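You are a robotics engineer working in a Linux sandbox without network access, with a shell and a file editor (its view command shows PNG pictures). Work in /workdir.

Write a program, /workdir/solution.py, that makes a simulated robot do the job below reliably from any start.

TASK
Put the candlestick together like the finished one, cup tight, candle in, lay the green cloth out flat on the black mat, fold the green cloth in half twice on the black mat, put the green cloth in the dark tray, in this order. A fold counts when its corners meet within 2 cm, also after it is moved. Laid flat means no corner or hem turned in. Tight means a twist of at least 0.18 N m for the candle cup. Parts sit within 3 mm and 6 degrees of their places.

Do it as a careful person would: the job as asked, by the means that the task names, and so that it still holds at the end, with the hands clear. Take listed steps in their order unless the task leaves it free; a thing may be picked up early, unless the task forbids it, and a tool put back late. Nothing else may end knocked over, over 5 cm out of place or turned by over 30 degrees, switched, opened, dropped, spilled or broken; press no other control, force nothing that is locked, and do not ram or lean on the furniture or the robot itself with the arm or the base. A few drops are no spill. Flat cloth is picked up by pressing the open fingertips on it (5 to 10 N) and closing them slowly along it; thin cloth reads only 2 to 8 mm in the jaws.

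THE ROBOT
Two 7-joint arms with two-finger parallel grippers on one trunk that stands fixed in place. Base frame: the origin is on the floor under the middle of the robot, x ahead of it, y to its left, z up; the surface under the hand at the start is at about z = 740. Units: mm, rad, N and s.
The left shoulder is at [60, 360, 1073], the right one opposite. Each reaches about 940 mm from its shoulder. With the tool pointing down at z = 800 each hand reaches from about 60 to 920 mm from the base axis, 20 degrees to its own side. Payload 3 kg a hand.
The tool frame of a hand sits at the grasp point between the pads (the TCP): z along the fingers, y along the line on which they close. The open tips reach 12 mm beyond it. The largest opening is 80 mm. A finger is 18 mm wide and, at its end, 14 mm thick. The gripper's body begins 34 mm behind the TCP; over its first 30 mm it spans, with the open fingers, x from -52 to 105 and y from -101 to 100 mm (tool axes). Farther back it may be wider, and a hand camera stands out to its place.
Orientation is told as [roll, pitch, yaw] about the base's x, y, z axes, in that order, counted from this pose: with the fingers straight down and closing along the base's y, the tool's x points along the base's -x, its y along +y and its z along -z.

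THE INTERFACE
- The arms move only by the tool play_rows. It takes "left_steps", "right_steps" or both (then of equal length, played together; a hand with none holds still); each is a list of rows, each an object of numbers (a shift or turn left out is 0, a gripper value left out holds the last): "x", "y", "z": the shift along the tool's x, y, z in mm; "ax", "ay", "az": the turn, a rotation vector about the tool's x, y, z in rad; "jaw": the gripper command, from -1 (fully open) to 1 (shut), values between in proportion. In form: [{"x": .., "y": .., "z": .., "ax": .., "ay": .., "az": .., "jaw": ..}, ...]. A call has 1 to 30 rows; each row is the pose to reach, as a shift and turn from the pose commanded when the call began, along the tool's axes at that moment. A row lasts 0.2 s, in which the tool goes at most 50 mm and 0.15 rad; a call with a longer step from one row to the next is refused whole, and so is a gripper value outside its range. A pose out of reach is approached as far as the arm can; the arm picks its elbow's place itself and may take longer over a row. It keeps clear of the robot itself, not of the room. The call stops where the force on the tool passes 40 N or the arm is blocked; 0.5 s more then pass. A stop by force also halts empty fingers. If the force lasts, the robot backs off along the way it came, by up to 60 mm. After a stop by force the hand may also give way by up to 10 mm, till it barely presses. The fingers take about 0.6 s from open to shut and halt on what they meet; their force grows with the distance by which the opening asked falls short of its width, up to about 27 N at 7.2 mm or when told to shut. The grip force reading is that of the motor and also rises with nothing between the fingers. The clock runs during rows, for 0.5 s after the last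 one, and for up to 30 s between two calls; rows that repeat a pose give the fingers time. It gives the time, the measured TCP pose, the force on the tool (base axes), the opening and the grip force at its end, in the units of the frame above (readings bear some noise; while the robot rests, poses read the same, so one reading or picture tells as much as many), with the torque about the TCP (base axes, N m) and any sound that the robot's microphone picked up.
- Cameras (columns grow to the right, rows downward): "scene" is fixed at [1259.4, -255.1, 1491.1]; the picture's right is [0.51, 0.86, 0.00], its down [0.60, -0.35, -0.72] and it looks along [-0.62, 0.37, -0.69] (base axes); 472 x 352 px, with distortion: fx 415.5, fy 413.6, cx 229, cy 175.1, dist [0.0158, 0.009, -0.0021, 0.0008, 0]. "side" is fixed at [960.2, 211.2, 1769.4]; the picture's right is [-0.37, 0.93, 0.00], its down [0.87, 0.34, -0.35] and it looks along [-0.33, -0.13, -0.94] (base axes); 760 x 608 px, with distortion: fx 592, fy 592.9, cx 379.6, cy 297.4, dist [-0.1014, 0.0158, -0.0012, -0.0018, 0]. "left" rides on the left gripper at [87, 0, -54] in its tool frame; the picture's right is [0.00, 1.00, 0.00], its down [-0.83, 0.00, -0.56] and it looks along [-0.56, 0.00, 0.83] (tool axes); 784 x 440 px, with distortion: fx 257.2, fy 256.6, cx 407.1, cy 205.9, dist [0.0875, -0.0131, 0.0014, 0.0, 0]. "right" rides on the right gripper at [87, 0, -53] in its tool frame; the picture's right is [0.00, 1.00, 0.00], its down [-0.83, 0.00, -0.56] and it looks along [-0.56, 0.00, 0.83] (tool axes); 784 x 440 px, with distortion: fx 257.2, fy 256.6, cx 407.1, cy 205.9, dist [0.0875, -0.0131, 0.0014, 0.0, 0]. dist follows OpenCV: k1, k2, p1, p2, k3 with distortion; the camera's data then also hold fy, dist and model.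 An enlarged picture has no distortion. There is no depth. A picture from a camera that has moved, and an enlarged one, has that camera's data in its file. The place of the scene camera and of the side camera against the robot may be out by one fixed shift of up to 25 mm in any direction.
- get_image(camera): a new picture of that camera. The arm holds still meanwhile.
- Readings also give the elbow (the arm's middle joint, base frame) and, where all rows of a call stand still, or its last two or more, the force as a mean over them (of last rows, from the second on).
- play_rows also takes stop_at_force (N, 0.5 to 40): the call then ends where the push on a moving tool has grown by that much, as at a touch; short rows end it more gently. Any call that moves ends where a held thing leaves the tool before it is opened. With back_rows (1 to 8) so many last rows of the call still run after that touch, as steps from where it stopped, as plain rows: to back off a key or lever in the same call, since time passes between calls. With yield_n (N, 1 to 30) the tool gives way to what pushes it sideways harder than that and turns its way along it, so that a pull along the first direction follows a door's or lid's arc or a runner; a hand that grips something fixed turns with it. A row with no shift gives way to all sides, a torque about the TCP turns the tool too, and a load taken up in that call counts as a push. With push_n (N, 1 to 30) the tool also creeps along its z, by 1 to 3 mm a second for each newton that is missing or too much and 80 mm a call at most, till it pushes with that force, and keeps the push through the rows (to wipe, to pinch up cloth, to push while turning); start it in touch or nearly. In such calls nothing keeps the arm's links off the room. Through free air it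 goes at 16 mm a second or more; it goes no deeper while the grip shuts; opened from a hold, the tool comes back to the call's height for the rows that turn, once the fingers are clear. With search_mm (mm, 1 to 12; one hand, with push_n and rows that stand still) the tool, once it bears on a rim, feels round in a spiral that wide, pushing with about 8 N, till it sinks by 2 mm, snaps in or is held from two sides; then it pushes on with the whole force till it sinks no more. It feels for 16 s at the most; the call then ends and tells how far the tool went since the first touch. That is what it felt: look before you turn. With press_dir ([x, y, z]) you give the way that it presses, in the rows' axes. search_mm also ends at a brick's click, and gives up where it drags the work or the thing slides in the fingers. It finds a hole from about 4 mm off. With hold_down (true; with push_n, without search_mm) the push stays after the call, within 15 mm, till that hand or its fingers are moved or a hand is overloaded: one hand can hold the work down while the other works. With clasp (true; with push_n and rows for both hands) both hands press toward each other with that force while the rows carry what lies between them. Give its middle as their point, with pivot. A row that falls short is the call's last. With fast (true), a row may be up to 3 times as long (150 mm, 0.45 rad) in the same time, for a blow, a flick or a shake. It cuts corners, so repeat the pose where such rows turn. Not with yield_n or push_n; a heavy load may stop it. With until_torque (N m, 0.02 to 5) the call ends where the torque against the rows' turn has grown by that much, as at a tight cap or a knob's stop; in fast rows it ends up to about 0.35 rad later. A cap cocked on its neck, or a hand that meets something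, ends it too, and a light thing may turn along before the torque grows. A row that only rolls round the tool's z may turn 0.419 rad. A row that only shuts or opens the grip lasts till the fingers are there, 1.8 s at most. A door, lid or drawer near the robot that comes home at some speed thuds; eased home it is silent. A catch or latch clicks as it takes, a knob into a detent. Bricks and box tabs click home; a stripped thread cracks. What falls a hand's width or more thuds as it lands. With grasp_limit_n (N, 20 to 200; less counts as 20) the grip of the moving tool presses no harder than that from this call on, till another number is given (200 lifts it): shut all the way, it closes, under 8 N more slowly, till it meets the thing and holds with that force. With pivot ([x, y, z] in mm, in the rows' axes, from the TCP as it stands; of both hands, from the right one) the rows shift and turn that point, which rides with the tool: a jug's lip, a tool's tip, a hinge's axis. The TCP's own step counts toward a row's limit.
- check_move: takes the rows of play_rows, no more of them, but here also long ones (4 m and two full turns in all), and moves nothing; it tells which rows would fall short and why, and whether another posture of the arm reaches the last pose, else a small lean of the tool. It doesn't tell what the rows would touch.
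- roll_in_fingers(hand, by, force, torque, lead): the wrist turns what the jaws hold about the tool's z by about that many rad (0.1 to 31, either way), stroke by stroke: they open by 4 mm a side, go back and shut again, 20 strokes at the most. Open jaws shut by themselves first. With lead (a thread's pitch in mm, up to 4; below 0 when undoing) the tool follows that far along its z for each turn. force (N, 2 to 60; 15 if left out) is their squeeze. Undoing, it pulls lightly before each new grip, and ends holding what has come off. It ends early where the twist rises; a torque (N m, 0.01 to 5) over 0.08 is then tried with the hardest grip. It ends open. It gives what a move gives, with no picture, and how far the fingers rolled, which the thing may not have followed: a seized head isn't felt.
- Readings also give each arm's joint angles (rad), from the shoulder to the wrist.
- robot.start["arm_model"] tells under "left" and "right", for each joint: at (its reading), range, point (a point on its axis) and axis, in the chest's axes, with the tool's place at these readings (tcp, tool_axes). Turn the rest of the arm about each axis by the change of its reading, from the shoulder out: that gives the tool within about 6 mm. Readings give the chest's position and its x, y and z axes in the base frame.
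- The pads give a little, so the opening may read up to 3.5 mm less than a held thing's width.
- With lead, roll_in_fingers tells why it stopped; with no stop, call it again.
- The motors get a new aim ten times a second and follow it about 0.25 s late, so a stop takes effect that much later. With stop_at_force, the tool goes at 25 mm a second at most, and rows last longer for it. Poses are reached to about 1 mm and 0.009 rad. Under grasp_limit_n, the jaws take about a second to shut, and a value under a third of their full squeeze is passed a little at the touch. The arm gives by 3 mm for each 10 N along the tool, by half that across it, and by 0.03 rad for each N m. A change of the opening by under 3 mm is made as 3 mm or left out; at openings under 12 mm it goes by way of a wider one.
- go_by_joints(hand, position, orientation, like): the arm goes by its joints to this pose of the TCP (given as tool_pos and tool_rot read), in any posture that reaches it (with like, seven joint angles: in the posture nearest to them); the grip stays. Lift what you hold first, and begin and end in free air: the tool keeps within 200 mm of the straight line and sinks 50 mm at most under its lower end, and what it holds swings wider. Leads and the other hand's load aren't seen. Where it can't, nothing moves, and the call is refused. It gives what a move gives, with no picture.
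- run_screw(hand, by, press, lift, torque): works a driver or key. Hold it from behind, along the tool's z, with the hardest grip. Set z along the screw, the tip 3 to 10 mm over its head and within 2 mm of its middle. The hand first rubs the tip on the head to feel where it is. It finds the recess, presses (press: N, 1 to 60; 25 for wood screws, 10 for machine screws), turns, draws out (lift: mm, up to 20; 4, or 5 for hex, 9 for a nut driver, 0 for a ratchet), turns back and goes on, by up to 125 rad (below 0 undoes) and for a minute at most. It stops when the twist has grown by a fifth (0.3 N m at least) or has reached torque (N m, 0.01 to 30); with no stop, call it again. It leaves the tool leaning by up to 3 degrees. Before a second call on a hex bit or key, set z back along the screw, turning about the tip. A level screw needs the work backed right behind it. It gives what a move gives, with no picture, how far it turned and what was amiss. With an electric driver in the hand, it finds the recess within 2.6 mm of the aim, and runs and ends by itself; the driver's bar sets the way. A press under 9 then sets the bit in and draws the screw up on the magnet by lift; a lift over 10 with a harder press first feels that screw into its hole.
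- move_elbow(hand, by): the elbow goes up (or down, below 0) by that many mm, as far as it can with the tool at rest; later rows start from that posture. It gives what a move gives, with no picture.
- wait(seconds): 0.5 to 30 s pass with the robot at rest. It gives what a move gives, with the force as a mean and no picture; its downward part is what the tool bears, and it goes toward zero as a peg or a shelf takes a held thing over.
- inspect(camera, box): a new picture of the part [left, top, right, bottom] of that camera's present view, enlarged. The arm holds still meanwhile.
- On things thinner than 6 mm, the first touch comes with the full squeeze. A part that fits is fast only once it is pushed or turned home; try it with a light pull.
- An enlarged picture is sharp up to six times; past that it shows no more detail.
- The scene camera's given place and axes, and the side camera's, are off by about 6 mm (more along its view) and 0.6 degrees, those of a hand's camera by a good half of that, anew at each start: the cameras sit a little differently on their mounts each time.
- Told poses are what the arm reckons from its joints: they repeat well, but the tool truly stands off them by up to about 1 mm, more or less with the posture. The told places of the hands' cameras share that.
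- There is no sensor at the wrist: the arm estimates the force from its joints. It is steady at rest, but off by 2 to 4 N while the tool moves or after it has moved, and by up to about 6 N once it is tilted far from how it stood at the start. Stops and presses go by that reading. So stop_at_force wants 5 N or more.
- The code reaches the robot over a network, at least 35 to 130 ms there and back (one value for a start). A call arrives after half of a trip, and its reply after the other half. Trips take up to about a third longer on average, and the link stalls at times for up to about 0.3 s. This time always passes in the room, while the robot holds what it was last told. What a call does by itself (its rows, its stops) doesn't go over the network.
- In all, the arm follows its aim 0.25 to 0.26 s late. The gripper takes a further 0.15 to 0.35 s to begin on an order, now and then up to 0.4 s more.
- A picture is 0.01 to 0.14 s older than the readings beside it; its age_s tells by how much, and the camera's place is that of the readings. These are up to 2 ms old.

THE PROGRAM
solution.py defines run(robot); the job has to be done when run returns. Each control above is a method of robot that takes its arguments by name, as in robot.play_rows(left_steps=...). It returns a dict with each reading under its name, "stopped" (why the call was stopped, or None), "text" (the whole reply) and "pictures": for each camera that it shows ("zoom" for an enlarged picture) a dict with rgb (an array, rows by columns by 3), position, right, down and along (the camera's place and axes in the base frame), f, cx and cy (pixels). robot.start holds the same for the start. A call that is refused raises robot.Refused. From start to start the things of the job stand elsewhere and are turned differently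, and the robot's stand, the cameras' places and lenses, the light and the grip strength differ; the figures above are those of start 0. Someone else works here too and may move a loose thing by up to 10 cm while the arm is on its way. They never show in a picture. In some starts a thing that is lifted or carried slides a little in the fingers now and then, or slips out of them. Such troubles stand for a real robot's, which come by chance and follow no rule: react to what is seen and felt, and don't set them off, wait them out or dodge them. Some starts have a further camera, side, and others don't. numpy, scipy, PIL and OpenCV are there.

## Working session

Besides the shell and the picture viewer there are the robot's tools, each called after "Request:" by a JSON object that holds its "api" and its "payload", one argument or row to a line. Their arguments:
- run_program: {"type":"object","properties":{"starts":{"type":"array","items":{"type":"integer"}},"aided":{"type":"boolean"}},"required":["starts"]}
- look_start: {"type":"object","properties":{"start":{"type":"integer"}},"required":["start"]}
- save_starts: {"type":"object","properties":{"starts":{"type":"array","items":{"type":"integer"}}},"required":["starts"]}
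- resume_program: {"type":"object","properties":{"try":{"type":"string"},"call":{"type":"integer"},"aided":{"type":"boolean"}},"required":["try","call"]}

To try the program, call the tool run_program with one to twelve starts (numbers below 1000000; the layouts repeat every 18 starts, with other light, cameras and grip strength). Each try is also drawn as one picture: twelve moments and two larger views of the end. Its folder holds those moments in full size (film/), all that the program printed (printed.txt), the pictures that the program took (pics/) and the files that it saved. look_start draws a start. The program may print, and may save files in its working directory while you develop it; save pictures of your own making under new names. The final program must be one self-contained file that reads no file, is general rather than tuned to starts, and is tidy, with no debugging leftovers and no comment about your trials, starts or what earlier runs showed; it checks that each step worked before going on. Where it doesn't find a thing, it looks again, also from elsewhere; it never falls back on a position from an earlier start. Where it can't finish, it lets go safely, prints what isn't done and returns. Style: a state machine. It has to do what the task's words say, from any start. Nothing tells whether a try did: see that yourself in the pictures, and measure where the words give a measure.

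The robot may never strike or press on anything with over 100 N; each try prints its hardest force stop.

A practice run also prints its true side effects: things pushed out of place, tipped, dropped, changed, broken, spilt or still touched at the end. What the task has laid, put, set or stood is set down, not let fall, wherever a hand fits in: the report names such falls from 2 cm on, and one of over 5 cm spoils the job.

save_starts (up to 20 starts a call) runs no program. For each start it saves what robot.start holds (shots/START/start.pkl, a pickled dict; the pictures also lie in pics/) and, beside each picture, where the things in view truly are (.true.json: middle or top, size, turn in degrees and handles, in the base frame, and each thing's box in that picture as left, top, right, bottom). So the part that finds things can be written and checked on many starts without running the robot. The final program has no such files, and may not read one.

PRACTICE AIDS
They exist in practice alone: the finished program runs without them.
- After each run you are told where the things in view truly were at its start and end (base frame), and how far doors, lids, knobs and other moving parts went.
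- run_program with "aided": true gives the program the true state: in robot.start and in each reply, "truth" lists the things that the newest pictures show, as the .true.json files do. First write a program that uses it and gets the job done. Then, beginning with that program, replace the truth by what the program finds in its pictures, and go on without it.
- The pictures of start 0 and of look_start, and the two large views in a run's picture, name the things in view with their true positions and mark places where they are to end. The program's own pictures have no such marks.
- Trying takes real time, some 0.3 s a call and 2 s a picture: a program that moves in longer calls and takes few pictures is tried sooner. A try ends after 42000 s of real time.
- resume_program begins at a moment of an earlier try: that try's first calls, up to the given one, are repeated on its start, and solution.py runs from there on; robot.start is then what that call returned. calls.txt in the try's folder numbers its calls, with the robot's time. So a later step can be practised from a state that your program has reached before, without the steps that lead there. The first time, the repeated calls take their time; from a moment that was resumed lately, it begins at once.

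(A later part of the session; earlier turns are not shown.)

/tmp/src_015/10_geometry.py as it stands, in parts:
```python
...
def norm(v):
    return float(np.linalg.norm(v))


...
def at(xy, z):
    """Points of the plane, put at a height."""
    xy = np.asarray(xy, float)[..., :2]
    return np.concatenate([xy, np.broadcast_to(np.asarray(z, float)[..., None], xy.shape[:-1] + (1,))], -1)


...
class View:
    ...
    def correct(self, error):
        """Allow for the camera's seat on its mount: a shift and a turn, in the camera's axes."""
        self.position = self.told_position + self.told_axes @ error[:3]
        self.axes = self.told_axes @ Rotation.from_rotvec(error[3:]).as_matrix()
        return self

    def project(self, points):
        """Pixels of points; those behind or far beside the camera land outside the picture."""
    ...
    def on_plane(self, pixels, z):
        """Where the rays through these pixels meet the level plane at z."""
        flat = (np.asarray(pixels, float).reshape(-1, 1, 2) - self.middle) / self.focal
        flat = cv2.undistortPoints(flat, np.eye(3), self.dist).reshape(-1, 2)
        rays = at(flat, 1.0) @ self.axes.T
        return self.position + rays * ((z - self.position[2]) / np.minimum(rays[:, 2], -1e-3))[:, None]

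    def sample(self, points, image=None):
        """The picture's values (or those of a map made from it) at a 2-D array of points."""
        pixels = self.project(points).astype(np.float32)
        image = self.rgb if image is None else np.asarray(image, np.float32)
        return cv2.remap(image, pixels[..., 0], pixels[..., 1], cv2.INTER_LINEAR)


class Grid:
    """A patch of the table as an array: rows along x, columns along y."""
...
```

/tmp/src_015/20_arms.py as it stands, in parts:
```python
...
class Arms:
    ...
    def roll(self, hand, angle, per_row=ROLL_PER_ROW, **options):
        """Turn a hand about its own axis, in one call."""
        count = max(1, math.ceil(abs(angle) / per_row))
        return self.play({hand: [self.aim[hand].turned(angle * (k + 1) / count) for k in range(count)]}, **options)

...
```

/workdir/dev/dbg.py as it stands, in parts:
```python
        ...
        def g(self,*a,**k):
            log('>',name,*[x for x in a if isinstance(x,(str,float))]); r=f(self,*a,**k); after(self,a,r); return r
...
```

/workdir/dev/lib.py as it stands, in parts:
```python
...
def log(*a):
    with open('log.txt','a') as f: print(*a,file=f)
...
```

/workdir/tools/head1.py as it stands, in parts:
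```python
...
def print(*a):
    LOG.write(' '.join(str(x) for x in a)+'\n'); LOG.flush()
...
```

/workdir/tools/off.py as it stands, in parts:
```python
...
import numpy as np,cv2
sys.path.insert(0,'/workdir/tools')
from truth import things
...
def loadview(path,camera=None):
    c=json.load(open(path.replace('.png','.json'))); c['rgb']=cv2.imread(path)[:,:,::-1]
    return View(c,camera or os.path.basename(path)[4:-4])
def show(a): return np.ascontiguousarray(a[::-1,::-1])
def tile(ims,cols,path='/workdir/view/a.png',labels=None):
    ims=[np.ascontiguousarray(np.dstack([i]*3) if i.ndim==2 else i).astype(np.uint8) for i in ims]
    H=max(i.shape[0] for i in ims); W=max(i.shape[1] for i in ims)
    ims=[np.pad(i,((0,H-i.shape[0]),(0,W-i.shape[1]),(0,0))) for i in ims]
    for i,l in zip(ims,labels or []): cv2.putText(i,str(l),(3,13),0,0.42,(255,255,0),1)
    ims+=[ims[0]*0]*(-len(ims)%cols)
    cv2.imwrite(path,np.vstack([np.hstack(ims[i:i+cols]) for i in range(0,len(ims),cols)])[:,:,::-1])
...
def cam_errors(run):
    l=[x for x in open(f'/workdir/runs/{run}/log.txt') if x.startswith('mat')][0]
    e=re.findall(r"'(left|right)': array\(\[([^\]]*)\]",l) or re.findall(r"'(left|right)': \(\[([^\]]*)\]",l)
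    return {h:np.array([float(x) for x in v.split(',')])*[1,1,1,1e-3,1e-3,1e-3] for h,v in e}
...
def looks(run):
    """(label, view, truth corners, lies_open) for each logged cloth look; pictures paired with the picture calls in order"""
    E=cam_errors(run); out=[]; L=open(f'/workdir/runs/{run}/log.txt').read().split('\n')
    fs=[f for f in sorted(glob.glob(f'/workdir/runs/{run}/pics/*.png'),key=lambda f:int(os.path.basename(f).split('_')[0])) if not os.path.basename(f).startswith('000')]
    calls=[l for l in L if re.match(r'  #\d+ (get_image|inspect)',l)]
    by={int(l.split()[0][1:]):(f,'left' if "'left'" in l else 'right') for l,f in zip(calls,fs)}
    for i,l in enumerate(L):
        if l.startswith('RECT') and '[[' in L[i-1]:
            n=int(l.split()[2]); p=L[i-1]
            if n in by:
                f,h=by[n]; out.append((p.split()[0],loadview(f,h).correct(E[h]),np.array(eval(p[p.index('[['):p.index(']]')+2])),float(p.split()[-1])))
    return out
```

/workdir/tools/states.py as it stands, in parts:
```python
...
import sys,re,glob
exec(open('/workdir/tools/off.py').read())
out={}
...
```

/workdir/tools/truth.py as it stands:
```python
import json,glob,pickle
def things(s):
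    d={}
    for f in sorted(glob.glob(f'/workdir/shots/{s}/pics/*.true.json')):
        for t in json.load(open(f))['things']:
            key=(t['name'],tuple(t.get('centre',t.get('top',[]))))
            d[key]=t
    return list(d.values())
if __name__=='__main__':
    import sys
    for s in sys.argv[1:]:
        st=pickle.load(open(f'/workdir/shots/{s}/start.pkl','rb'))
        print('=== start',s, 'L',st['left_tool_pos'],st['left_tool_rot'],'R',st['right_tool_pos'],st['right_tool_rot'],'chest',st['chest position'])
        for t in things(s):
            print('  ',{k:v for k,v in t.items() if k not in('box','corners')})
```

Request:
{"api": "run_program", "payload": {
  "starts": [12,13,14,15,16,17,18,19,20,21,22,23],
  "aided": true
}}

```text
start 12: the program ran to its end; ended at 1982 s after 1047 calls; force stops 0; side effects: none; picture: runs/021_start12/film.png
truly, at the start (base frame, mm): candlestick foot middle [766.0, -157.0, 810.0], turned -87.0 degrees; brass ball middle [634.0, -148.0, 753.0], turned -105.0 degrees; brass stem middle [685.0, -225.0, 765.0], turned -117.0 degrees; brass collar middle [865.0, -158.0, 748.0], turned -96.0 degrees; drip pan middle [594.0, -220.0, 748.0], turned -107.0 degrees; red candle middle [857.0, -235.0, 790.0], turned -98.0 degrees; candle cup middle [746.0, -240.0, 758.0], turned 168.0 degrees; green cloth middle [759.0, 109.0, 764.0], its own corners [[753.0, 122.0, 743.0], [726.0, 14.0, 744.0], [723.0, 123.0, 762.0], [767.0, 234.0, 743.0]], 20% lying open; black mat top [760.0, 90.0, 742.0], turned -90.0 degrees; dark tray top [755.0, 400.0, 745.0], turned -90.0 degrees; mallet rest middle [700.0, -382.0, 768.0], turned -90.0 degrees; mallet rest middle [700.0, -438.0, 768.0], turned -90.0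 degrees; gong post middle [850.0, -382.0, 857.0], turned -90.0 degrees; red crest middle [772.0, -410.0, 771.0], turned -90.0 degrees; gong post middle [850.0, -438.0, 857.0], turned -90.0 degrees; drilled parts block middle [775.0, -410.0, 751.0], turned -90.0 degrees
truly, at the end (base frame, mm): candlestick foot middle [611.0, -387.0, 810.0], turned -109.0 degrees; brass ball middle [612.0, -387.0, 781.0], turned -128.0 degrees; brass stem middle [611.0, -387.0, 819.0], turned -139.0 degrees; brass collar middle [611.0, -387.0, 852.0], turned -120.0 degrees; drip pan middle [611.0, -387.0, 868.0], turned -131.0 degrees; red candle middle [612.0, -387.0, 935.0], turned -98.0 degrees; candle cup middle [611.0, -387.0, 889.0], turned 161.0 degrees; green cloth middle [774.0, 44.0, 745.0], its own corners [[866.0, 218.0, 754.0], [853.0, -49.0, 758.0], [678.0, -131.0, 749.0], [606.0, 151.0, 743.0]], 84% lying open; black mat top [760.0, 90.0, 742.0], turned -90.0 degrees; dark tray top [755.0, 400.0, 745.0], turned -90.0 degrees; mallet rest middle [700.0, -382.0, 768.0], turned -90.0 degrees; mallet rest middle [700.0, -438.0, 768.0], turned -90.0 degrees; dark tray middle [755.0, 400.0, 752.0], turned -90.0 degrees; red crest middle [772.0, -410.0, 771.0], turned -90.0 degrees; gong post middle [850.0, -382.0, 857.0], turned -90.0 degrees; gong post middle [850.0, -438.0, 857.0], turned -90.0 degrees
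SPREAD: the cloth slipped out of the fingers
Not done: lay the green cloth out flat; fold the green cloth twice; put the green cloth in the dark tray.

start 13: the program ran to its end; ended at 509 s after 356 calls; force stops 0; side effects: none; picture: runs/021_start13/film.png
truly, at the start (base frame, mm): candlestick foot middle [804.0, -170.0, 810.0], turned -92.0 degrees; brass ball middle [669.0, -159.0, 753.0], turned -75.0 degrees; brass stem middle [671.0, -225.0, 765.0], turned -83.0 degrees; brass collar middle [891.0, -147.0, 748.0], turned -86.0 degrees; drip pan middle [581.0, -137.0, 748.0], turned -91.0 degrees; red candle middle [891.0, -212.0, 790.0], turned -107.0 degrees; candle cup middle [733.0, -297.0, 758.0], turned -171.0 degrees; green cloth middle [759.0, 109.0, 764.0], its own corners [[753.0, 122.0, 743.0], [726.0, 14.0, 744.0], [723.0, 123.0, 762.0], [767.0, 234.0, 743.0]], 20% lying open; black mat top [760.0, 90.0, 742.0], turned -90.0 degrees; dark tray top [755.0, 400.0, 745.0], turned -90.0 degrees; brass finial middle [655.0, -815.0, 759.0], turned 180.0 degrees; brass finial middle [655.0, -880.0, 759.0], turned 180.0 degrees; dark tray middle [755.0, 400.0, 752.0], turned -90.0 degrees; gong beam middle [686.0, -625.0, 749.0], turned -90.0 degrees; mallet stand middle [745.0, -850.0, 752.0], turned -90.0 degrees; small mallet middle [745.0, -850.0, 764.0], turned -90.0 degrees
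truly, at the end (base frame, mm): candlestick foot middle [606.0, -388.0, 810.0], turned -92.0 degrees; brass ball middle [606.0, -387.0, 781.0], turned -74.0 degrees; brass stem middle [606.0, -388.0, 819.0], turned -78.0 degrees; brass collar middle [606.0, -387.0, 852.0], turned -86.0 degrees; drip pan middle [606.0, -388.0, 868.0], turned -91.0 degrees; red candle middle [891.0, -212.0, 790.0], turned -107.0 degrees; candle cup middle [606.0, -388.0, 892.0], turned -42.0 degrees; green cloth middle [759.0, 109.0, 764.0], its own corners [[753.0, 122.0, 743.0], [726.0, 14.0, 744.0], [723.0, 123.0, 762.0], [767.0, 234.0, 743.0]], 20% lying open; black mat top [760.0, 90.0, 742.0], turned -90.0 degrees; dark tray top [755.0, 400.0, 745.0], turned -90.0 degrees; mallet rest middle [700.0, -382.0, 768.0], turned -90.0 degrees; mallet rest middle [700.0, -438.0, 768.0], turned -90.0 degrees; dark tray middle [755.0, 400.0, 752.0], turned -90.0 degrees; red crest middle [772.0, -410.0, 771.0], turned -90.0 degrees; gong post middle [850.0, -382.0, 857.0], turned -90.0 degrees; gong post middle [850.0, -438.0, 857.0], turned -90.0 degrees
TIGHTEN_CUP: the foot is not where it was
TIGHTEN_CUP: the foot is not where it was
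TIGHTEN_CUP: the foot is not where it was
TIGHTEN_CUP: the foot is not where it was
TIGHTEN_CUP: the foot is not where it was
TIGHTEN_CUP: the foot is not where it was
TIGHTEN_CUP: the foot is not where it was
TIGHTEN_CUP: the foot is not where it was
TIGHTEN_CUP: the foot is not where it was
TIGHTEN_CUP: the foot is not where it was
TIGHTEN_CUP: the foot is not where it was
Not done: put the candlestick together; lay the green cloth out flat; fold the green cloth twice; put the green cloth in the dark tray.

start 14: the program ran to its end; ended at 413 s after 301 calls; force stops 0; side effects: none; picture: runs/021_start14/film.png
truly, at the start (base frame, mm): candlestick foot middle [772.0, -181.0, 810.0], turned -94.0 degrees; brass ball middle [666.0, -151.0, 753.0], turned -74.0 degrees; brass stem middle [707.0, -270.0, 765.0], turned -77.0 degrees; brass collar middle [910.0, -134.0, 748.0], turned -75.0 degrees; drip pan middle [627.0, -261.0, 748.0], turned -101.0 degrees; red candle middle [906.0, -226.0, 790.0], turned -92.0 degrees; candle cup middle [825.0, -272.0, 758.0], turned -173.0 degrees; green cloth middle [759.0, 109.0, 764.0], its own corners [[753.0, 122.0, 743.0], [726.0, 14.0, 744.0], [723.0, 123.0, 762.0], [767.0, 234.0, 743.0]], 20% lying open; black mat top [760.0, 90.0, 742.0], turned -90.0 degrees; dark tray top [755.0, 400.0, 745.0], turned -90.0 degrees; mallet rest middle [700.0, -382.0, 768.0], turned -90.0 degrees; mallet rest middle [700.0, -438.0, 768.0], turned -90.0 degrees; gong post middle [850.0, -382.0, 857.0], turned -90.0 degrees; dark tray middle [755.0, 400.0, 752.0], turned -90.0 degrees; red crest middle [772.0, -410.0, 771.0], turned -90.0 degrees; gong post middle [850.0, -438.0, 857.0], turned -90.0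 degrees
truly, at the end (base frame, mm): candlestick foot middle [605.0, -391.0, 810.0], turned -94.0 degrees; brass ball middle [605.0, -391.0, 781.0], turned -75.0 degrees; brass stem middle [604.0, -391.0, 819.0], turned -77.0 degrees; brass collar middle [605.0, -391.0, 852.0], turned -76.0 degrees; drip pan middle [660.0, -337.0, 748.0], turned 149.0 degrees; red candle middle [906.0, -226.0, 790.0], turned -92.0 degrees; candle cup middle [825.0, -272.0, 758.0], turned -173.0 degrees; green cloth middle [759.0, 109.0, 764.0], its own corners [[753.0, 122.0, 743.0], [726.0, 14.0, 744.0], [723.0, 123.0, 762.0], [767.0, 234.0, 743.0]], 20% lying open; black mat top [760.0, 90.0, 742.0], turned -90.0 degrees; dark tray top [755.0, 400.0, 745.0], turned -90.0 degrees; mallet rest middle [700.0, -382.0, 768.0], turned -90.0 degrees; mallet rest middle [700.0, -438.0, 768.0], turned -90.0 degrees; dark tray middle [755.0, 400.0, 752.0], turned -90.0 degrees; red crest middle [772.0, -410.0, 771.0], turned -90.0 degrees; gong post middle [850.0, -382.0, 857.0], turned -90.0 degrees; gong post middle [851.0, -438.0, 857.0], turned -89.0 degrees
THREAD_PART: the drip pan slipped out of the fingers
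THREAD_PART: there is no room to grasp the drip pan
THREAD_PART: there is no room to grasp the drip pan
THREAD_PART: there is no room to grasp the drip pan
THREAD_PART: there is no room to grasp the drip pan
THREAD_PART: there is no room to grasp the drip pan
THREAD_PART: there is no room to grasp the drip pan
THREAD_PART: there is no room to grasp the drip pan
THREAD_PART: there is no room to grasp the drip pan
THREAD_PART: there is no room to grasp the drip pan
THREAD_PART: there is no room to grasp the drip pan
Not done: put the candlestick together; lay the green cloth out flat; fold the green cloth twice; put the green cloth in the dark tray.

start 15: the program ran to its end; ended at 2121 s after 1119 calls; force stops 4, the hardest at 54 N; side effects: none; picture: runs/021_start15/film.png
truly, at the start (base frame, mm): candlestick foot middle [796.0, -171.0, 810.0], turned -78.0 degrees; brass ball middle [636.0, -135.0, 753.0], turned -56.0 degrees; brass stem middle [693.0, -192.0, 765.0], turned -71.0 degrees; brass collar middle [886.0, -150.0, 748.0], turned -88.0 degrees; drip pan middle [608.0, -246.0, 748.0], turned -84.0 degrees; red candle middle [927.0, -194.0, 790.0], turned -111.0 degrees; candle cup middle [741.0, -300.0, 758.0], turned 141.0 degrees; green cloth middle [759.0, 109.0, 764.0], its own corners [[753.0, 122.0, 743.0], [726.0, 15.0, 744.0], [723.0, 123.0, 762.0], [767.0, 234.0, 743.0]], 20% lying open; black mat top [760.0, 90.0, 742.0], turned -90.0 degrees; dark tray top [755.0, 400.0, 745.0], turned -90.0 degrees; brass finial middle [655.0, -815.0, 759.0], turned 180.0 degrees; gong beam middle [686.0, -625.0, 749.0], turned -90.0 degrees
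truly, at the end (base frame, mm): candlestick foot middle [767.0, -266.0, 810.0], turned -85.0 degrees; brass ball middle [767.0, -266.0, 781.0], turned -62.0 degrees; brass stem middle [767.0, -266.0, 819.0], turned -86.0 degrees; brass collar middle [767.0, -266.0, 852.0], turned -104.0 degrees; drip pan middle [767.0, -266.0, 868.0], turned -91.0 degrees; red candle middle [767.0, -266.0, 935.0], turned -112.0 degrees; candle cup middle [767.0, -266.0, 889.0], turned 164.0 degrees; green cloth middle [758.0, 372.0, 751.0], its own corners [[695.0, 293.0, 763.0], [707.0, 295.0, 761.0], [702.0, 297.0, 751.0], [692.0, 312.0, 758.0]], 25% lying open; black mat top [760.0, 90.0, 742.0], turned -90.0 degrees; dark tray top [755.0, 400.0, 745.0], turned -90.0 degrees; mallet rest middle [700.0, -382.0, 768.0], turned -90.0 degrees; mallet rest middle [700.0, -438.0, 768.0], turned -90.0 degrees; dark tray middle [755.0, 400.0, 752.0], turned -90.0 degrees; red crest middle [772.0, -410.0, 771.0], turned -90.0 degrees; gong post middle [850.0, -382.0, 857.0], turned -90.0 degrees; gong post middle [850.0, -438.0, 857.0], turned -90.0 degrees
SET_ON_CUP: the cup did not go in
FIND_PARTS: the right hand was stopped
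FIND_PARTS: the right hand was stopped
FIND_PARTS: the right hand was stopped
FIND_PARTS: the cup slipped out of the fingers
Not done: put the green cloth in the dark tray.

start 16: the program ran to its end; ended at 522 s after 375 calls; force stops 0; side effects: none; picture: runs/021_start16/film.png
truly, at the start (base frame, mm): candlestick foot middle [798.0, -161.0, 810.0], turned -90.0 degrees; brass ball middle [655.0, -146.0, 753.0], turned -67.0 degrees; brass stem middle [701.0, -208.0, 765.0], turned -129.0 degrees; brass collar middle [894.0, -153.0, 748.0], turned -80.0 degrees; drip pan middle [622.0, -227.0, 748.0], turned -75.0 degrees; red candle middle [846.0, -262.0, 790.0], turned -97.0 degrees; candle cup middle [765.0, -287.0, 758.0], turned 163.0 degrees; green cloth middle [759.0, 109.0, 764.0], its own corners [[753.0, 122.0, 743.0], [726.0, 14.0, 744.0], [723.0, 123.0, 762.0], [767.0, 234.0, 743.0]], 20% lying open; black mat top [760.0, 90.0, 742.0], turned -90.0 degrees; dark tray top [755.0, 400.0, 745.0], turned -90.0 degrees; dark tray middle [755.0, 400.0, 752.0], turned -90.0 degrees; mallet rest middle [700.0, -382.0, 768.0], turned -90.0 degrees; mallet rest middle [700.0, -438.0, 768.0], turned -90.0 degrees; red crest middle [772.0, -410.0, 771.0], turned -90.0 degrees; gong post middle [850.0, -382.0, 857.0], turned -90.0 degrees
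truly, at the end (base frame, mm): candlestick foot middle [611.0, -391.0, 810.0], turned -90.0 degrees; brass ball middle [611.0, -391.0, 781.0], turned -65.0 degrees; brass stem middle [611.0, -390.0, 819.0], turned -130.0 degrees; brass collar middle [611.0, -391.0, 852.0], turned -79.0 degrees; drip pan middle [611.0, -391.0, 868.0], turned -74.0 degrees; red candle middle [846.0, -262.0, 790.0], turned -97.0 degrees; candle cup middle [611.0, -391.0, 892.0], turned 2.0 degrees; green cloth middle [759.0, 109.0, 764.0], its own corners [[753.0, 122.0, 743.0], [726.0, 14.0, 744.0], [723.0, 123.0, 762.0], [767.0, 234.0, 743.0]], 20% lying open; black mat top [760.0, 90.0, 742.0], turned -90.0 degrees; dark tray top [755.0, 400.0, 745.0], turned -90.0 degrees; mallet rest middle [700.0, -382.0, 768.0], turned -90.0 degrees; mallet rest middle [700.0, -438.0, 768.0], turned -90.0 degrees; dark tray middle [755.0, 400.0, 752.0], turned -90.0 degrees; red crest middle [772.0, -410.0, 771.0], turned -90.0 degrees; gong post middle [850.0, -382.0, 857.0], turned -90.0 degrees; gong post middle [850.0, -438.0, 857.0], turned -90.0 degrees
THREAD_PART: the collar is not where it was
TIGHTEN_CUP: the foot is not where it was
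TIGHTEN_CUP: the foot is not where it was
TIGHTEN_CUP: the foot is not where it was
TIGHTEN_CUP: the foot is not where it was
TIGHTEN_CUP: the foot is not where it was
TIGHTEN_CUP: the foot is not where it was
TIGHTEN_CUP: the foot is not where it was
TIGHTEN_CUP: the foot is not where it was
TIGHTEN_CUP: the foot is not where it was
TIGHTEN_CUP: the foot is not where it was
TIGHTEN_CUP: the foot is not where it was
Not done: put the candlestick together; lay the green cloth out flat; fold the green cloth twice; put the green cloth in the dark tray.

start 17: the program ran to its end; ended at 1823 s after 964 calls; force stops 0; side effects: none; picture: runs/021_start17/film.png
truly, at the start (base frame, mm): candlestick foot middle [754.0, -175.0, 810.0], turned -92.0 degrees; brass ball middle [647.0, -148.0, 753.0], turned -115.0 degrees; brass stem middle [739.0, -258.0, 765.0], turned -55.0 degrees; brass collar middle [915.0, -144.0, 748.0], turned -90.0 degrees; drip pan middle [646.0, -239.0, 748.0], turned -66.0 degrees; red candle middle [804.0, -272.0, 790.0], turned -94.0 degrees; candle cup middle [722.0, -312.0, 758.0], turned -148.0 degrees; green cloth middle [759.0, 109.0, 764.0], its own corners [[753.0, 122.0, 743.0], [726.0, 14.0, 744.0], [723.0, 123.0, 762.0], [767.0, 234.0, 743.0]], 20% lying open; black mat top [760.0, 90.0, 742.0], turned -90.0 degrees; dark tray top [755.0, 400.0, 745.0], turned -90.0 degrees; mallet rest middle [700.0, -382.0, 768.0], turned -90.0 degrees; gong post middle [850.0, -382.0, 857.0], turned -90.0 degrees; mallet rest middle [700.0, -438.0, 768.0], turned -90.0 degrees; red crest middle [772.0, -410.0, 771.0], turned -90.0 degrees; gong post middle [850.0, -438.0, 857.0], turned -90.0 degrees; drilled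 parts block middle [775.0, -410.0, 751.0], turned -90.0 degrees
truly, at the end (base frame, mm): candlestick foot middle [612.0, -395.0, 810.0], turned -119.0 degrees; brass ball middle [612.0, -395.0, 781.0], turned -144.0 degrees; brass stem middle [612.0, -396.0, 819.0], turned -84.0 degrees; brass collar middle [612.0, -396.0, 852.0], turned -118.0 degrees; drip pan middle [612.0, -396.0, 868.0], turned -86.0 degrees; red candle middle [612.0, -396.0, 935.0], turned -93.0 degrees; candle cup middle [612.0, -395.0, 889.0], turned 81.0 degrees; green cloth middle [751.0, 97.0, 745.0], its own corners [[604.0, -43.0, 747.0], [611.0, 196.0, 758.0], [881.0, 162.0, 756.0], [898.0, -41.0, 745.0]], 86% lying open; black mat top [760.0, 90.0, 742.0], turned -90.0 degrees; dark tray top [755.0, 400.0, 745.0], turned -90.0 degrees; mallet rest middle [700.0, -382.0, 768.0], turned -90.0 degrees; mallet rest middle [700.0, -438.0, 768.0], turned -90.0 degrees; dark tray middle [755.0, 400.0, 752.0], turned -90.0 degrees; red crest middle [772.0, -410.0, 771.0], turned -90.0 degrees; gong post middle [850.0, -382.0, 857.0], turned -90.0 degrees; gong post middle [850.0, -438.0, 857.0], turned -90.0 degrees
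THREAD_PART: the drip pan slipped out of the fingers
DONE 740.7
Not done: lay the green cloth out flat; fold the green cloth twice; put the green cloth in the dark tray.

start 18: the program ran to its end; ended at 1949 s after 1028 calls; force stops 0; side effects: none; picture: runs/021_start18/film.png
truly, at the start (base frame, mm): candlestick foot middle [786.0, -171.0, 810.0], turned -88.0 degrees; brass ball middle [637.0, -140.0, 753.0], turned -65.0 degrees; brass stem middle [710.0, -231.0, 765.0], turned -103.0 degrees; brass collar middle [877.0, -162.0, 748.0], turned -92.0 degrees; drip pan middle [631.0, -229.0, 748.0], turned -99.0 degrees; red candle middle [869.0, -250.0, 790.0], turned -60.0 degrees; candle cup middle [701.0, -284.0, 758.0], turned 167.0 degrees; green cloth middle [759.0, 109.0, 764.0], its own corners [[753.0, 122.0, 743.0], [726.0, 14.0, 744.0], [723.0, 123.0, 762.0], [767.0, 234.0, 743.0]], 20% lying open; black mat top [760.0, 90.0, 742.0], turned -90.0 degrees; dark tray top [755.0, 400.0, 745.0], turned -90.0 degrees; mallet rest middle [700.0, -382.0, 768.0], turned -90.0 degrees; mallet rest middle [700.0, -438.0, 768.0], turned -90.0 degrees; red crest middle [772.0, -410.0, 771.0], turned -90.0 degrees; gong post middle [850.0, -382.0, 857.0], turned -90.0 degrees; drilled parts block middle [775.0, -410.0, 751.0], turned -90.0 degrees; gong post middle [850.0, -438.0, 857.0], turned -90.0 degrees
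truly, at the end (base frame, mm): candlestick foot middle [609.0, -391.0, 810.0], turned -128.0 degrees; brass ball middle [609.0, -391.0, 781.0], turned -104.0 degrees; brass stem middle [609.0, -391.0, 819.0], turned -137.0 degrees; brass collar middle [609.0, -391.0, 852.0], turned -131.0 degrees; drip pan middle [609.0, -392.0, 868.0], turned -138.0 degrees; red candle middle [609.0, -392.0, 935.0], turned -59.0 degrees; candle cup middle [609.0, -391.0, 889.0], turned 138.0 degrees; green cloth middle [756.0, 373.0, 750.0], its own corners [[675.0, 318.0, 749.0], [693.0, 300.0, 748.0], [687.0, 301.0, 751.0], [695.0, 298.0, 750.0]], 27% lying open; black mat top [760.0, 90.0, 742.0], turned -90.0 degrees; dark tray top [755.0, 400.0, 745.0], turned -90.0 degrees; mallet rest middle [700.0, -382.0, 768.0], turned -90.0 degrees; mallet rest middle [700.0, -438.0, 768.0], turned -90.0 degrees; dark tray middle [755.0, 400.0, 752.0], turned -90.0 degrees; red crest middle [772.0, -410.0, 771.0], turned -90.0 degrees; gong post middle [850.0, -382.0, 857.0], turned -90.0 degrees; gong post middle [850.0, -438.0, 857.0], turned -90.0 degrees
SPREAD: the cloth slipped out of the fingers
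Not done: put the green cloth in the dark tray.

start 19: the program ran to its end; ended at 1847 s after 1009 calls; force stops 0; side effects: none; picture: runs/021_start19/film.png
truly, at the start (base frame, mm): candlestick foot middle [778.0, -172.0, 810.0], turned -103.0 degrees; brass ball middle [650.0, -143.0, 753.0], turned -101.0 degrees; brass stem middle [687.0, -215.0, 765.0], turned -78.0 degrees; brass collar middle [905.0, -157.0, 748.0], turned -72.0 degrees; drip pan middle [618.0, -212.0, 748.0], turned -103.0 degrees; red candle middle [770.0, -260.0, 790.0], turned -84.0 degrees; candle cup middle [784.0, -311.0, 758.0], turned -156.0 degrees; green cloth middle [759.0, 109.0, 764.0], its own corners [[753.0, 122.0, 743.0], [726.0, 14.0, 744.0], [723.0, 123.0, 762.0], [767.0, 234.0, 743.0]], 20% lying open; black mat top [760.0, 90.0, 742.0], turned -90.0 degrees; dark tray top [755.0, 400.0, 745.0], turned -90.0 degrees; brass finial middle [655.0, -815.0, 759.0], turned 180.0 degrees; brass finial middle [655.0, -880.0, 759.0], turned 180.0 degrees; gong beam middle [686.0, -625.0, 749.0], turned -90.0 degrees; small mallet middle [745.0, -850.0, 764.0], turned -90.0 degrees; mallet stand middle [745.0, -850.0, 752.0], turned -90.0 degrees
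truly, at the end (base frame, mm): candlestick foot middle [613.0, -389.0, 810.0], turned -113.0 degrees; brass ball middle [613.0, -390.0, 781.0], turned -116.0 degrees; brass stem middle [614.0, -389.0, 819.0], turned -89.0 degrees; brass collar middle [613.0, -389.0, 852.0], turned -88.0 degrees; drip pan middle [613.0, -389.0, 868.0], turned -114.0 degrees; red candle middle [613.0, -390.0, 935.0], turned -84.0 degrees; candle cup middle [613.0, -389.0, 889.0], turned 95.0 degrees; green cloth middle [713.0, 97.0, 751.0], its own corners [[818.0, 205.0, 758.0], [718.0, 104.0, 743.0], [589.0, -7.0, 748.0], [659.0, 29.0, 748.0]], 37% lying open; black mat top [760.0, 90.0, 742.0], turned -90.0 degrees; dark tray top [755.0, 400.0, 745.0], turned -90.0 degrees; mallet rest middle [700.0, -382.0, 768.0], turned -90.0 degrees; mallet rest middle [700.0, -438.0, 768.0], turned -90.0 degrees; dark tray middle [755.0, 400.0, 752.0], turned -90.0 degrees; red crest middle [772.0, -410.0, 771.0], turned -90.0 degrees; gong post middle [850.0, -382.0, 857.0], turned -90.0 degrees; gong post middle [850.0, -438.0, 857.0], turned -90.0 degrees
DONE 958.9
SPREAD: the fingers closed on nothing
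SPREAD: the fingers closed on nothing
Not done: lay the green cloth out flat; fold the green cloth twice; put the green cloth in the dark tray.

start 20: the program ran to its end; ended at 1824 s after 954 calls; force stops 0; side effects: none; picture: runs/021_start20/film.png
truly, at the start (base frame, mm): candlestick foot middle [761.0, -153.0, 810.0], turned -91.0 degrees; brass ball middle [630.0, -135.0, 753.0], turned -76.0 degrees; brass stem middle [751.0, -244.0, 765.0], turned -60.0 degrees; brass collar middle [903.0, -137.0, 748.0], turned -90.0 degrees; drip pan middle [645.0, -264.0, 748.0], turned -109.0 degrees; red candle middle [841.0, -257.0, 790.0], turned -95.0 degrees; candle cup middle [920.0, -277.0, 758.0], turned -178.0 degrees; green cloth middle [759.0, 109.0, 764.0], its own corners [[753.0, 122.0, 743.0], [726.0, 15.0, 744.0], [723.0, 123.0, 762.0], [767.0, 234.0, 743.0]], 20% lying open; black mat top [760.0, 90.0, 742.0], turned -90.0 degrees; dark tray top [755.0, 400.0, 745.0], turned -90.0 degrees; mallet rest middle [700.0, -382.0, 768.0], turned -90.0 degrees; mallet rest middle [700.0, -438.0, 768.0], turned -90.0 degrees; gong post middle [850.0, -382.0, 857.0], turned -90.0 degrees; red crest middle [772.0, -410.0, 771.0], turned -90.0 degrees; gong post middle [850.0, -438.0, 857.0], turned -90.0 degrees; dark tray middle [755.0, 400.0, 752.0], turned -90.0 degrees
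truly, at the end (base frame, mm): candlestick foot middle [613.0, -386.0, 810.0], turned -108.0 degrees; brass ball middle [613.0, -386.0, 781.0], turned -98.0 degrees; brass stem middle [614.0, -386.0, 819.0], turned -21.0 degrees; brass collar middle [614.0, -386.0, 852.0], turned -104.0 degrees; drip pan middle [614.0, -386.0, 868.0], turned -126.0 degrees; red candle middle [614.0, -386.0, 935.0], turned -95.0 degrees; candle cup middle [613.0, -386.0, 889.0], turned -63.0 degrees; green cloth middle [762.0, 52.0, 744.0], its own corners [[887.0, 205.0, 757.0], [605.0, 172.0, 753.0], [626.0, -34.0, 747.0], [900.0, -5.0, 764.0]], 82% lying open; black mat top [760.0, 90.0, 742.0], turned -90.0 degrees; dark tray top [755.0, 400.0, 745.0], turned -90.0 degrees; mallet rest middle [700.0, -382.0, 768.0], turned -90.0 degrees; mallet rest middle [700.0, -438.0, 768.0], turned -90.0 degrees; dark tray middle [755.0, 400.0, 752.0], turned -90.0 degrees; red crest middle [772.0, -410.0, 771.0], turned -90.0 degrees; gong post middle [850.0, -382.0, 857.0], turned -90.0 degrees; gong post middle [850.0, -438.0, 857.0], turned -90.0 degrees
THREAD_PART: the stem slipped out of the fingers
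THREAD_PART: the stem slipped out of the fingers
Not done: lay the green cloth out flat; fold the green cloth twice; put the green cloth in the dark tray.

start 21: the program ran to its end; ended at 1791 s after 982 calls; force stops 0; side effects: none; picture: runs/021_start21/film.png
truly, at the start (base frame, mm): candlestick foot middle [750.0, -54.0, 810.0], turned -89.0 degrees; brass ball middle [649.0, -52.0, 753.0], turned -109.0 degrees; brass stem middle [724.0, -203.0, 765.0], turned -60.0 degrees; brass collar middle [846.0, -50.0, 748.0], turned -106.0 degrees; drip pan middle [632.0, -159.0, 748.0], turned -112.0 degrees; red candle middle [894.0, -57.0, 790.0], turned -68.0 degrees; candle cup middle [754.0, -148.0, 758.0], turned -166.0 degrees; green cloth middle [759.0, 209.0, 764.0], its own corners [[753.0, 222.0, 743.0], [726.0, 114.0, 744.0], [723.0, 223.0, 762.0], [767.0, 334.0, 743.0]], 20% lying open; black mat top [760.0, 190.0, 742.0], turned -90.0 degrees; dark tray top [755.0, 500.0, 745.0], turned -90.0 degrees; mallet rest middle [700.0, -282.0, 768.0], turned -90.0 degrees; mallet rest middle [700.0, -338.0, 768.0], turned -90.0 degrees; red crest middle [772.0, -310.0, 771.0], turned -90.0 degrees; gong post middle [850.0, -282.0, 857.0], turned -90.0 degrees; drilled parts block middle [775.0, -310.0, 751.0], turned -90.0 degrees; gong post middle [850.0, -338.0, 857.0], turned -90.0 degrees
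truly, at the end (base frame, mm): candlestick foot middle [612.0, -289.0, 810.0], turned -116.0 degrees; brass ball middle [612.0, -289.0, 781.0], turned -137.0 degrees; brass stem middle [613.0, -288.0, 819.0], turned -87.0 degrees; brass collar middle [612.0, -289.0, 852.0], turned -132.0 degrees; drip pan middle [613.0, -289.0, 868.0], turned -138.0 degrees; red candle middle [612.0, -289.0, 935.0], turned -68.0 degrees; candle cup middle [612.0, -289.0, 889.0], turned 146.0 degrees; green cloth middle [755.0, 485.0, 750.0], its own corners [[696.0, 406.0, 757.0], [698.0, 408.0, 754.0], [689.0, 409.0, 747.0], [706.0, 413.0, 769.0]], 25% lying open; black mat top [760.0, 190.0, 742.0], turned -90.0 degrees; dark tray top [755.0, 500.0, 745.0], turned -90.0 degrees; mallet rest middle [700.0, -282.0, 768.0], turned -90.0 degrees; mallet rest middle [700.0, -338.0, 768.0], turned -90.0 degrees; dark tray middle [755.0, 500.0, 752.0], turned -90.0 degrees; red crest middle [772.0, -310.0, 771.0], turned -90.0 degrees; gong post middle [850.0, -282.0, 857.0], turned -90.0 degrees; gong post middle [850.0, -338.0, 857.0], turned -90.0 degrees
SPREAD: the fingers closed on nothing
SPREAD: the cloth slipped out of the fingers
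DONE 1789.0

start 22: the program ran to its end; ended at 1902 s after 1031 calls; force stops 0; side effects: none; picture: runs/021_start22/film.png
truly, at the start (base frame, mm): candlestick foot middle [803.0, -174.0, 810.0], turned -93.0 degrees; brass ball middle [597.0, -133.0, 753.0], turned -108.0 degrees; brass stem middle [730.0, -309.0, 765.0], turned -113.0 degrees; brass collar middle [882.0, -124.0, 748.0], turned -80.0 degrees; drip pan middle [675.0, -161.0, 748.0], turned -59.0 degrees; red candle middle [907.0, -193.0, 790.0], turned -119.0 degrees; candle cup middle [805.0, -271.0, 758.0], turned -169.0 degrees; green cloth middle [759.0, 109.0, 764.0], its own corners [[753.0, 122.0, 743.0], [726.0, 15.0, 744.0], [723.0, 123.0, 762.0], [767.0, 234.0, 743.0]], 20% lying open; black mat top [760.0, 90.0, 742.0], turned -90.0 degrees; dark tray top [755.0, 400.0, 745.0], turned -90.0 degrees; brass finial middle [655.0, -815.0, 759.0], turned 180.0 degrees; dark tray middle [755.0, 400.0, 752.0], turned -90.0 degrees; brass finial middle [655.0, -880.0, 759.0], turned 180.0 degrees; gong beam middle [686.0, -625.0, 749.0], turned -90.0 degrees; small mallet middle [745.0, -850.0, 764.0], turned -90.0 degrees; mallet stand middle [745.0, -850.0, 752.0], turned -90.0 degrees
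truly, at the end (base frame, mm): candlestick foot middle [613.0, -389.0, 810.0], turned -107.0 degrees; brass ball middle [613.0, -390.0, 781.0], turned -122.0 degrees; brass stem middle [613.0, -390.0, 819.0], turned -127.0 degrees; brass collar middle [613.0, -390.0, 852.0], turned -91.0 degrees; drip pan middle [613.0, -390.0, 868.0], turned -74.0 degrees; red candle middle [613.0, -390.0, 935.0], turned -119.0 degrees; candle cup middle [613.0, -389.0, 889.0], turned 163.0 degrees; green cloth middle [790.0, 186.0, 752.0], its own corners [[670.0, 160.0, 752.0], [696.0, 141.0, 748.0], [803.0, 118.0, 760.0], [779.0, 120.0, 759.0]], 27% lying open; black mat top [760.0, 90.0, 742.0], turned -90.0 degrees; dark tray top [755.0, 400.0, 745.0], turned -90.0 degrees; mallet rest middle [700.0, -382.0, 768.0], turned -90.0 degrees; mallet rest middle [700.0, -438.0, 768.0], turned -90.0 degrees; dark tray middle [755.0, 400.0, 752.0], turned -90.0 degrees; red crest middle [772.0, -410.0, 771.0], turned -90.0 degrees; gong post middle [850.0, -382.0, 857.0], turned -90.0 degrees; gong post middle [850.0, -438.0, 857.0], turned -90.0 degrees
THREAD_PART: the ball is not where it was
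THREAD_PART: the collar slipped out of the fingers
SPREAD: the cloth slipped out of the fingers
SPREAD: the cloth slipped out of the fingers
Not done: lay the green cloth out flat; fold the green cloth twice; put the green cloth in the dark tray.

start 23: the program ran to its end; ended at 374 s after 269 calls; force stops 0; side effects: none; picture: runs/021_start23/film.png
truly, at the start (base frame, mm): candlestick foot middle [792.0, -161.0, 810.0], turned -88.0 degrees; brass ball middle [597.0, -129.0, 753.0], turned -91.0 degrees; brass stem middle [744.0, -265.0, 765.0], turned -63.0 degrees; brass collar middle [886.0, -165.0, 748.0], turned -97.0 degrees; drip pan middle [641.0, -238.0, 748.0], turned -123.0 degrees; red candle middle [935.0, -218.0, 790.0], turned -104.0 degrees; candle cup middle [819.0, -266.0, 758.0], turned -153.0 degrees; green cloth middle [759.0, 109.0, 764.0], its own corners [[753.0, 122.0, 743.0], [726.0, 14.0, 744.0], [723.0, 123.0, 762.0], [767.0, 234.0, 743.0]], 20% lying open; black mat top [760.0, 90.0, 742.0], turned -90.0 degrees; dark tray top [755.0, 400.0, 745.0], turned -90.0 degrees; dark tray middle [755.0, 400.0, 752.0], turned -90.0 degrees; mallet rest middle [700.0, -382.0, 768.0], turned -90.0 degrees; mallet rest middle [700.0, -438.0, 768.0], turned -90.0 degrees
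truly, at the end (base frame, mm): candlestick foot middle [606.0, -391.0, 810.0], turned -87.0 degrees; brass ball middle [606.0, -391.0, 781.0], turned -91.0 degrees; brass stem middle [606.0, -391.0, 819.0], turned -63.0 degrees; brass collar middle [966.0, -136.0, 748.0], turned -93.0 degrees; drip pan middle [641.0, -238.0, 748.0], turned -123.0 degrees; red candle middle [935.0, -218.0, 790.0], turned -104.0 degrees; candle cup middle [819.0, -266.0, 758.0], turned -153.0 degrees; green cloth middle [759.0, 109.0, 764.0], its own corners [[753.0, 122.0, 743.0], [726.0, 14.0, 744.0], [723.0, 123.0, 762.0], [767.0, 234.0, 743.0]], 20% lying open; black mat top [760.0, 90.0, 742.0], turned -90.0 degrees; dark tray top [755.0, 400.0, 745.0], turned -90.0 degrees; mallet rest middle [700.0, -382.0, 768.0], turned -90.0 degrees; mallet rest middle [700.0, -438.0, 768.0], turned -90.0 degrees; dark tray middle [755.0, 400.0, 752.0], turned -90.0 degrees; red crest middle [772.0, -410.0, 771.0], turned -90.0 degrees; gong post middle [850.0, -382.0, 857.0], turned -90.0 degrees; gong post middle [850.0, -438.0, 857.0], turned -90.0 degrees
THREAD_PART: the collar is not where it was
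THREAD_PART: the collar is out of reach
THREAD_PART: the collar is out of reach
THREAD_PART: the collar is out of reach
THREAD_PART: the collar is out of reach
THREAD_PART: the collar is out of reach
THREAD_PART: the collar is out of reach
THREAD_PART: the collar is out of reach
THREAD_PART: the collar is out of reach
THREAD_PART: the collar is out of reach
THREAD_PART: the collar is out of reach
Not done: put the candlestick together; lay the green cloth out flat; fold the green cloth twice; put the green cloth in the dark tray.
```

```bash
cd /workdir; cat > tools/meas.py <<'E'
import sys,glob,json,itertools,numpy as np
np.set_printoptions(suppress=True,precision=0,linewidth=200)
def load(run):
    out={}
    for d in sorted(glob.glob(f'/workdir/runs/{run}_start*'),key=lambda d:int(d.split('start')[-1])):
        ev=[]
        for l in open(d+'/log.txt'):
            if l.startswith('MEAS'): m=json.loads(l[5:]); m['dir']=d; ev.append(m)
            elif l.startswith('SETBACK'): ev.append(l.strip())
        out[int(d.split('start')[-1])]=ev
    return out
def D(c,n=3): return max(np.linalg.norm((a-b)[:n]) for a,b in itertools.combinations(c,2))
def pairs(c):
    o=np.argsort(c[:,1]); return c[o[0]]-c[o[1]],c[o[2]]-c[o[3]]
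def brief(m):
    if isinstance(m,str): return '!'+m.split()[1][:6]+':'+m.split()[4][:5]
    c=np.array(m['corners'] or np.zeros((4,3))); l=m['label'][:2] if not m['label'].startswith('fold') else 'F'+str(m['folds'])
    if m['folds']==0:
        s=np.linalg.norm(c-np.roll(c,-1,0),axis=1).min()
        return f"{l}{(m['open'] or 0)*100:.0f}"+(f"(m{m['misfit']:.0f} s{s:.0f})" if (m['open'] or 0)>0.9 else '')
    if m['folds']==1: a,b=pairs(c); return f"[{l} m{m['misfit']:.0f} {np.linalg.norm(a):.0f},{np.linalg.norm(b):.0f}]"
    return f"<{l} m{m['misfit']:.0f} D{D(c,2):.0f}/{D(c):.0f}>"
if __name__=='__main__':
    for k,ev in load(sys.argv[1]).items():
        ev=[e for e in ev if not isinstance(e,str) or e.split()[1] in('spread','smooth','fold_first','fold_second','stow','unfold','put_cloth_down') or 'judge' in e]
        if ev: print(k,' '.join(map(brief,ev)).replace(' un','\n     un'))
E
python tools/meas.py 021
```

```text
12 ju20 tr45 aw59 to98(m11 s278) sm98(m7 s287) [F1 m2 19,10] [sm m2 16,9] <F2 m22 D62/65> <sm m22 D62/65>
     un28 tr39 aw70 aw99(m17 s281) sm100(m13 s282) to96(m28 s261) sm98(m33 s268) aw97(m27 s264) aw97(m18 s272) sm98(m15 s271) to97(m21 s263) sm95(m19 s264) !spread:slipp se40 aw72 aw97(m16 s270) sm97(m17 s269) to96(m23 s264) sm96(m20 s268) aw96(m17 s266) sm96(m11 s273) to93(m24 s254) sm95(m7 s278) [F1 m13 4,25] [sm m13 5,24] <F2 m29 D27/27> <sm m28 D27/27>
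     un18 tr28 tr31 aw60 aw84
15 ju20 tr35 aw51 to97(m10 s280) sm99(m7 s288) [F1 m22 9,33] [sm m22 9,33]
     un34 aw52 aw65 to95(m28 s269) aw98(m11 s282) to99(m19 s262) sm99(m24 s266) aw99(m22 s270) sm99(m16 s275) to99(m18 s272) sm99(m16 s273) aw100(m16 s282) sm100(m16 s282) to99(m15 s262) sm100(m28 s264) aw97(m17 s268) sm96(m11 s278) [F1 m7 9,4] [sm m8 8,4] <F2 m25 D43/43> <sm m27 D43/43>
     un25 tr32 aw50 tr42 aw49 aw95(m14 s275) sm96(m10 s279) [F1 m10 10,5] [sm m10 8,4] <F2 m12 D26/26> <sm m12 D24/24> <st m11 D23/23> <sm m12 D23/23>
17 ju20 tr45 to74 aw100(m6 s291) sm100(m5 s290) [F1 m4 11,7] [sm m4 11,7] <F2 m5 D6/12> <sm m6 D6/12> <st m10 D4/15> <sm m9 D4/14>
     un19 tr32 aw42 tr45 aw73 aw86 aw78 aw87 aw86 aw88 aw86 aw87 aw85 aw87 aw86 aw86 aw85 aw88 aw86 aw88 aw86 aw86 aw86 aw85 aw86 aw86
18 ju20 tr43 aw73 to99(m18 s271) sm99(m11 s266) aw98(m8 s278) sm98(m6 s279) [F1 m17 21,13] [sm m15 21,13]
     un29 tr35 aw72 to98(m22 s265) sm98(m19 s265) aw98(m5 s286) to97(m12 s282) sm98(m11 s286) [F1 m7 4,10] [sm m7 4,10] <F2 m9 D9/10> <sm m9 D8/9> <st m14 D6/8> <sm m16 D6/8>
     un21 tr30 aw31 aw21 tr32 !spread:slipp se31 aw47 aw47 aw87 to95(m20 s253) sm94(m16 s259) aw97(m5 s284) sm98(m6 s284) [F1 m3 9,8] [sm m4 9,8] <F2 m14 D20/20> <sm m14 D21/21> <st m23 D28/28> <sm m22 D28/28>
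19 ju20 tr38 aw72 to98(m4 s290) sm99(m4 s292) [F1 m13 17,10] [sm m14 19,10]
     un23 tr43 aw63 to97(m9 s282) sm98(m8 s287) [F1 m10 7,15] [sm m12 7,14] <F2 m5 D29/29> <sm m6 D29/29> <st m7 D24/24> <sm m8 D24/24>
     un23 tr41 aw47 aw58 aw63 !spread:close se63 aw67 aw99(m13 s283) sm99(m10 s285) [F1 m8 13,5] [sm m7 11,6] <F2 m43 D40/42>
     un28 tr41 to95(m13 s265) sm97(m5 s281) [F1 m5 14,22] [sm m6 14,20] <F2 m29 D39/43> <sm m29 D39/43>
     un25 tr36 !spread:close se37
20 ju20 tr29 aw83 aw83 aw85 aw84 aw83 aw83 aw82 aw83 aw82 aw84 aw82 aw84 aw82 aw83 aw82 aw85 aw83 aw84 aw82 aw84 aw82 aw83 aw83 aw84 aw82 aw84 aw82 aw85 aw82
21 ju20 tr40 aw55 !spread:close se55 tr32 aw52 tr35 aw77 aw88 to89 sm99(m6 s277) [F1 m18 21,27] [sm m20 22,27]
     un30 !spread:slipp se55 aw73 aw98(m11 s282) to99(m15 s269) sm100(m21 s270) aw100(m14 s273) sm100(m12 s285) [F1 m4 11,6] [sm m4 12,5] <F2 m18 D36/38> <sm m18 D36/38>
     un18 tr20 tr27 aw42 aw77 to93(m34 s236) aw96(m10 s273) sm96(m3 s280) [F1 m5 23,11] [sm m4 22,9] <F2 m10 D24/32> <sm m10 D22/30> <st m8 D17/28> <sm m8 D17/28>
22 ju20 tr40 aw74 !spread:slipp se31 aw86 to97(m8 s282) sm98(m6 s288) [F1 m5 5,12] [sm m5 5,10] <F2 m77 D129/129>
     un29 aw27 tr31 aw48 tr36 aw69 aw88 !spread:slipp se37 aw74 to96(m36 s279) aw96(m36 s272) to95(m32 s273) aw96(m21 s281) sm98(m12 s285) to94(m11 s264) aw95(m24 s258) to95(m25 s255) sm96(m29 s273) aw96(m21 s276) sm98(m14 s284) to93(m13 s260) sm93(m13 s262) [F1 m10 18,33] [sm m11 19,35] <F2 m20 D43/44> <sm m16 D44/45>
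     un27
```

```bash
cd /workdir; cat > tools/pics.py <<'E'
# pics.py run "python condition on m (and k)" width cols [half size]: montage of top pictures centred on the cloth
import sys,cv2; sys.path.insert(0,'/workdir/tools')
from meas import *
exec(open('/workdir/tools/off.py').read())
run,cond,w,cols=sys.argv[1],sys.argv[2],int(sys.argv[3]),int(sys.argv[4]); half=float(sys.argv[5]) if len(sys.argv)>5 else 190
def picture_of(d):
    L=open(d+'/log.txt').read().split('\n'); E=cam_errors(os.path.basename(d))
    fs=[f for f in sorted(glob.glob(d+'/pics/*.png'),key=lambda f:int(os.path.basename(f).split('_')[0])) if not os.path.basename(f).startswith('000')]
    calls=[l for l in L if re.match(r'  #\d+ (get_image|inspect)',l)]
    by={int(l.split()[0][1:]):(f,'left' if "'left'" in l else 'right') for l,f in zip(calls,fs)}
    shots={int(l.split()[1]):int(l.split()[2]) for l in L if l.startswith('RECT')}
    return lambda shot:(lambda f,h:loadview(f,h).correct(E[h]))(*by[shots[shot]])
if __name__=='__main__':
    ims=[]
    for k,ev in load(run).items():
        ms=[m for m in ev if not isinstance(m,str)]; pic=None
        for i,m in enumerate(ms):
            nxt=ms[i+1] if i+1<len(ms) else {'label':'','folds':-1}; l=m['label']
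            if eval(cond):
                pic=pic or picture_of(m['dir']); v=pic(m['shot']); c=np.mean(m['pts'],0); g=Grid(c-half,c+half,2*half/w)
                im=np.ascontiguousarray(v.sample(at(g.xy,746.)))[:w,:w].copy()
                for j,p in enumerate(m['corners'] or []):
                    q=v.on_plane(v.project(np.array([p])),746.)[0]; u=((q[:2]-g.low)/g.cell)[::-1].astype(int); cv2.circle(im,tuple(map(int,u)),2,[(255,0,255),(255,0,0),(0,255,255),(255,255,0)][j],-1)
                im=show(im); cv2.putText(im,f"{k}/{m['shot']} {brief(m)}",(2,12),0,0.42,(255,255,0),1); ims.append(im)
    tile(ims,cols)
E
python tools/pics.py 021 "(l=='fold_second') or nxt['label']=='fold_second'" 250 6 170
```

```text
(no output)
```

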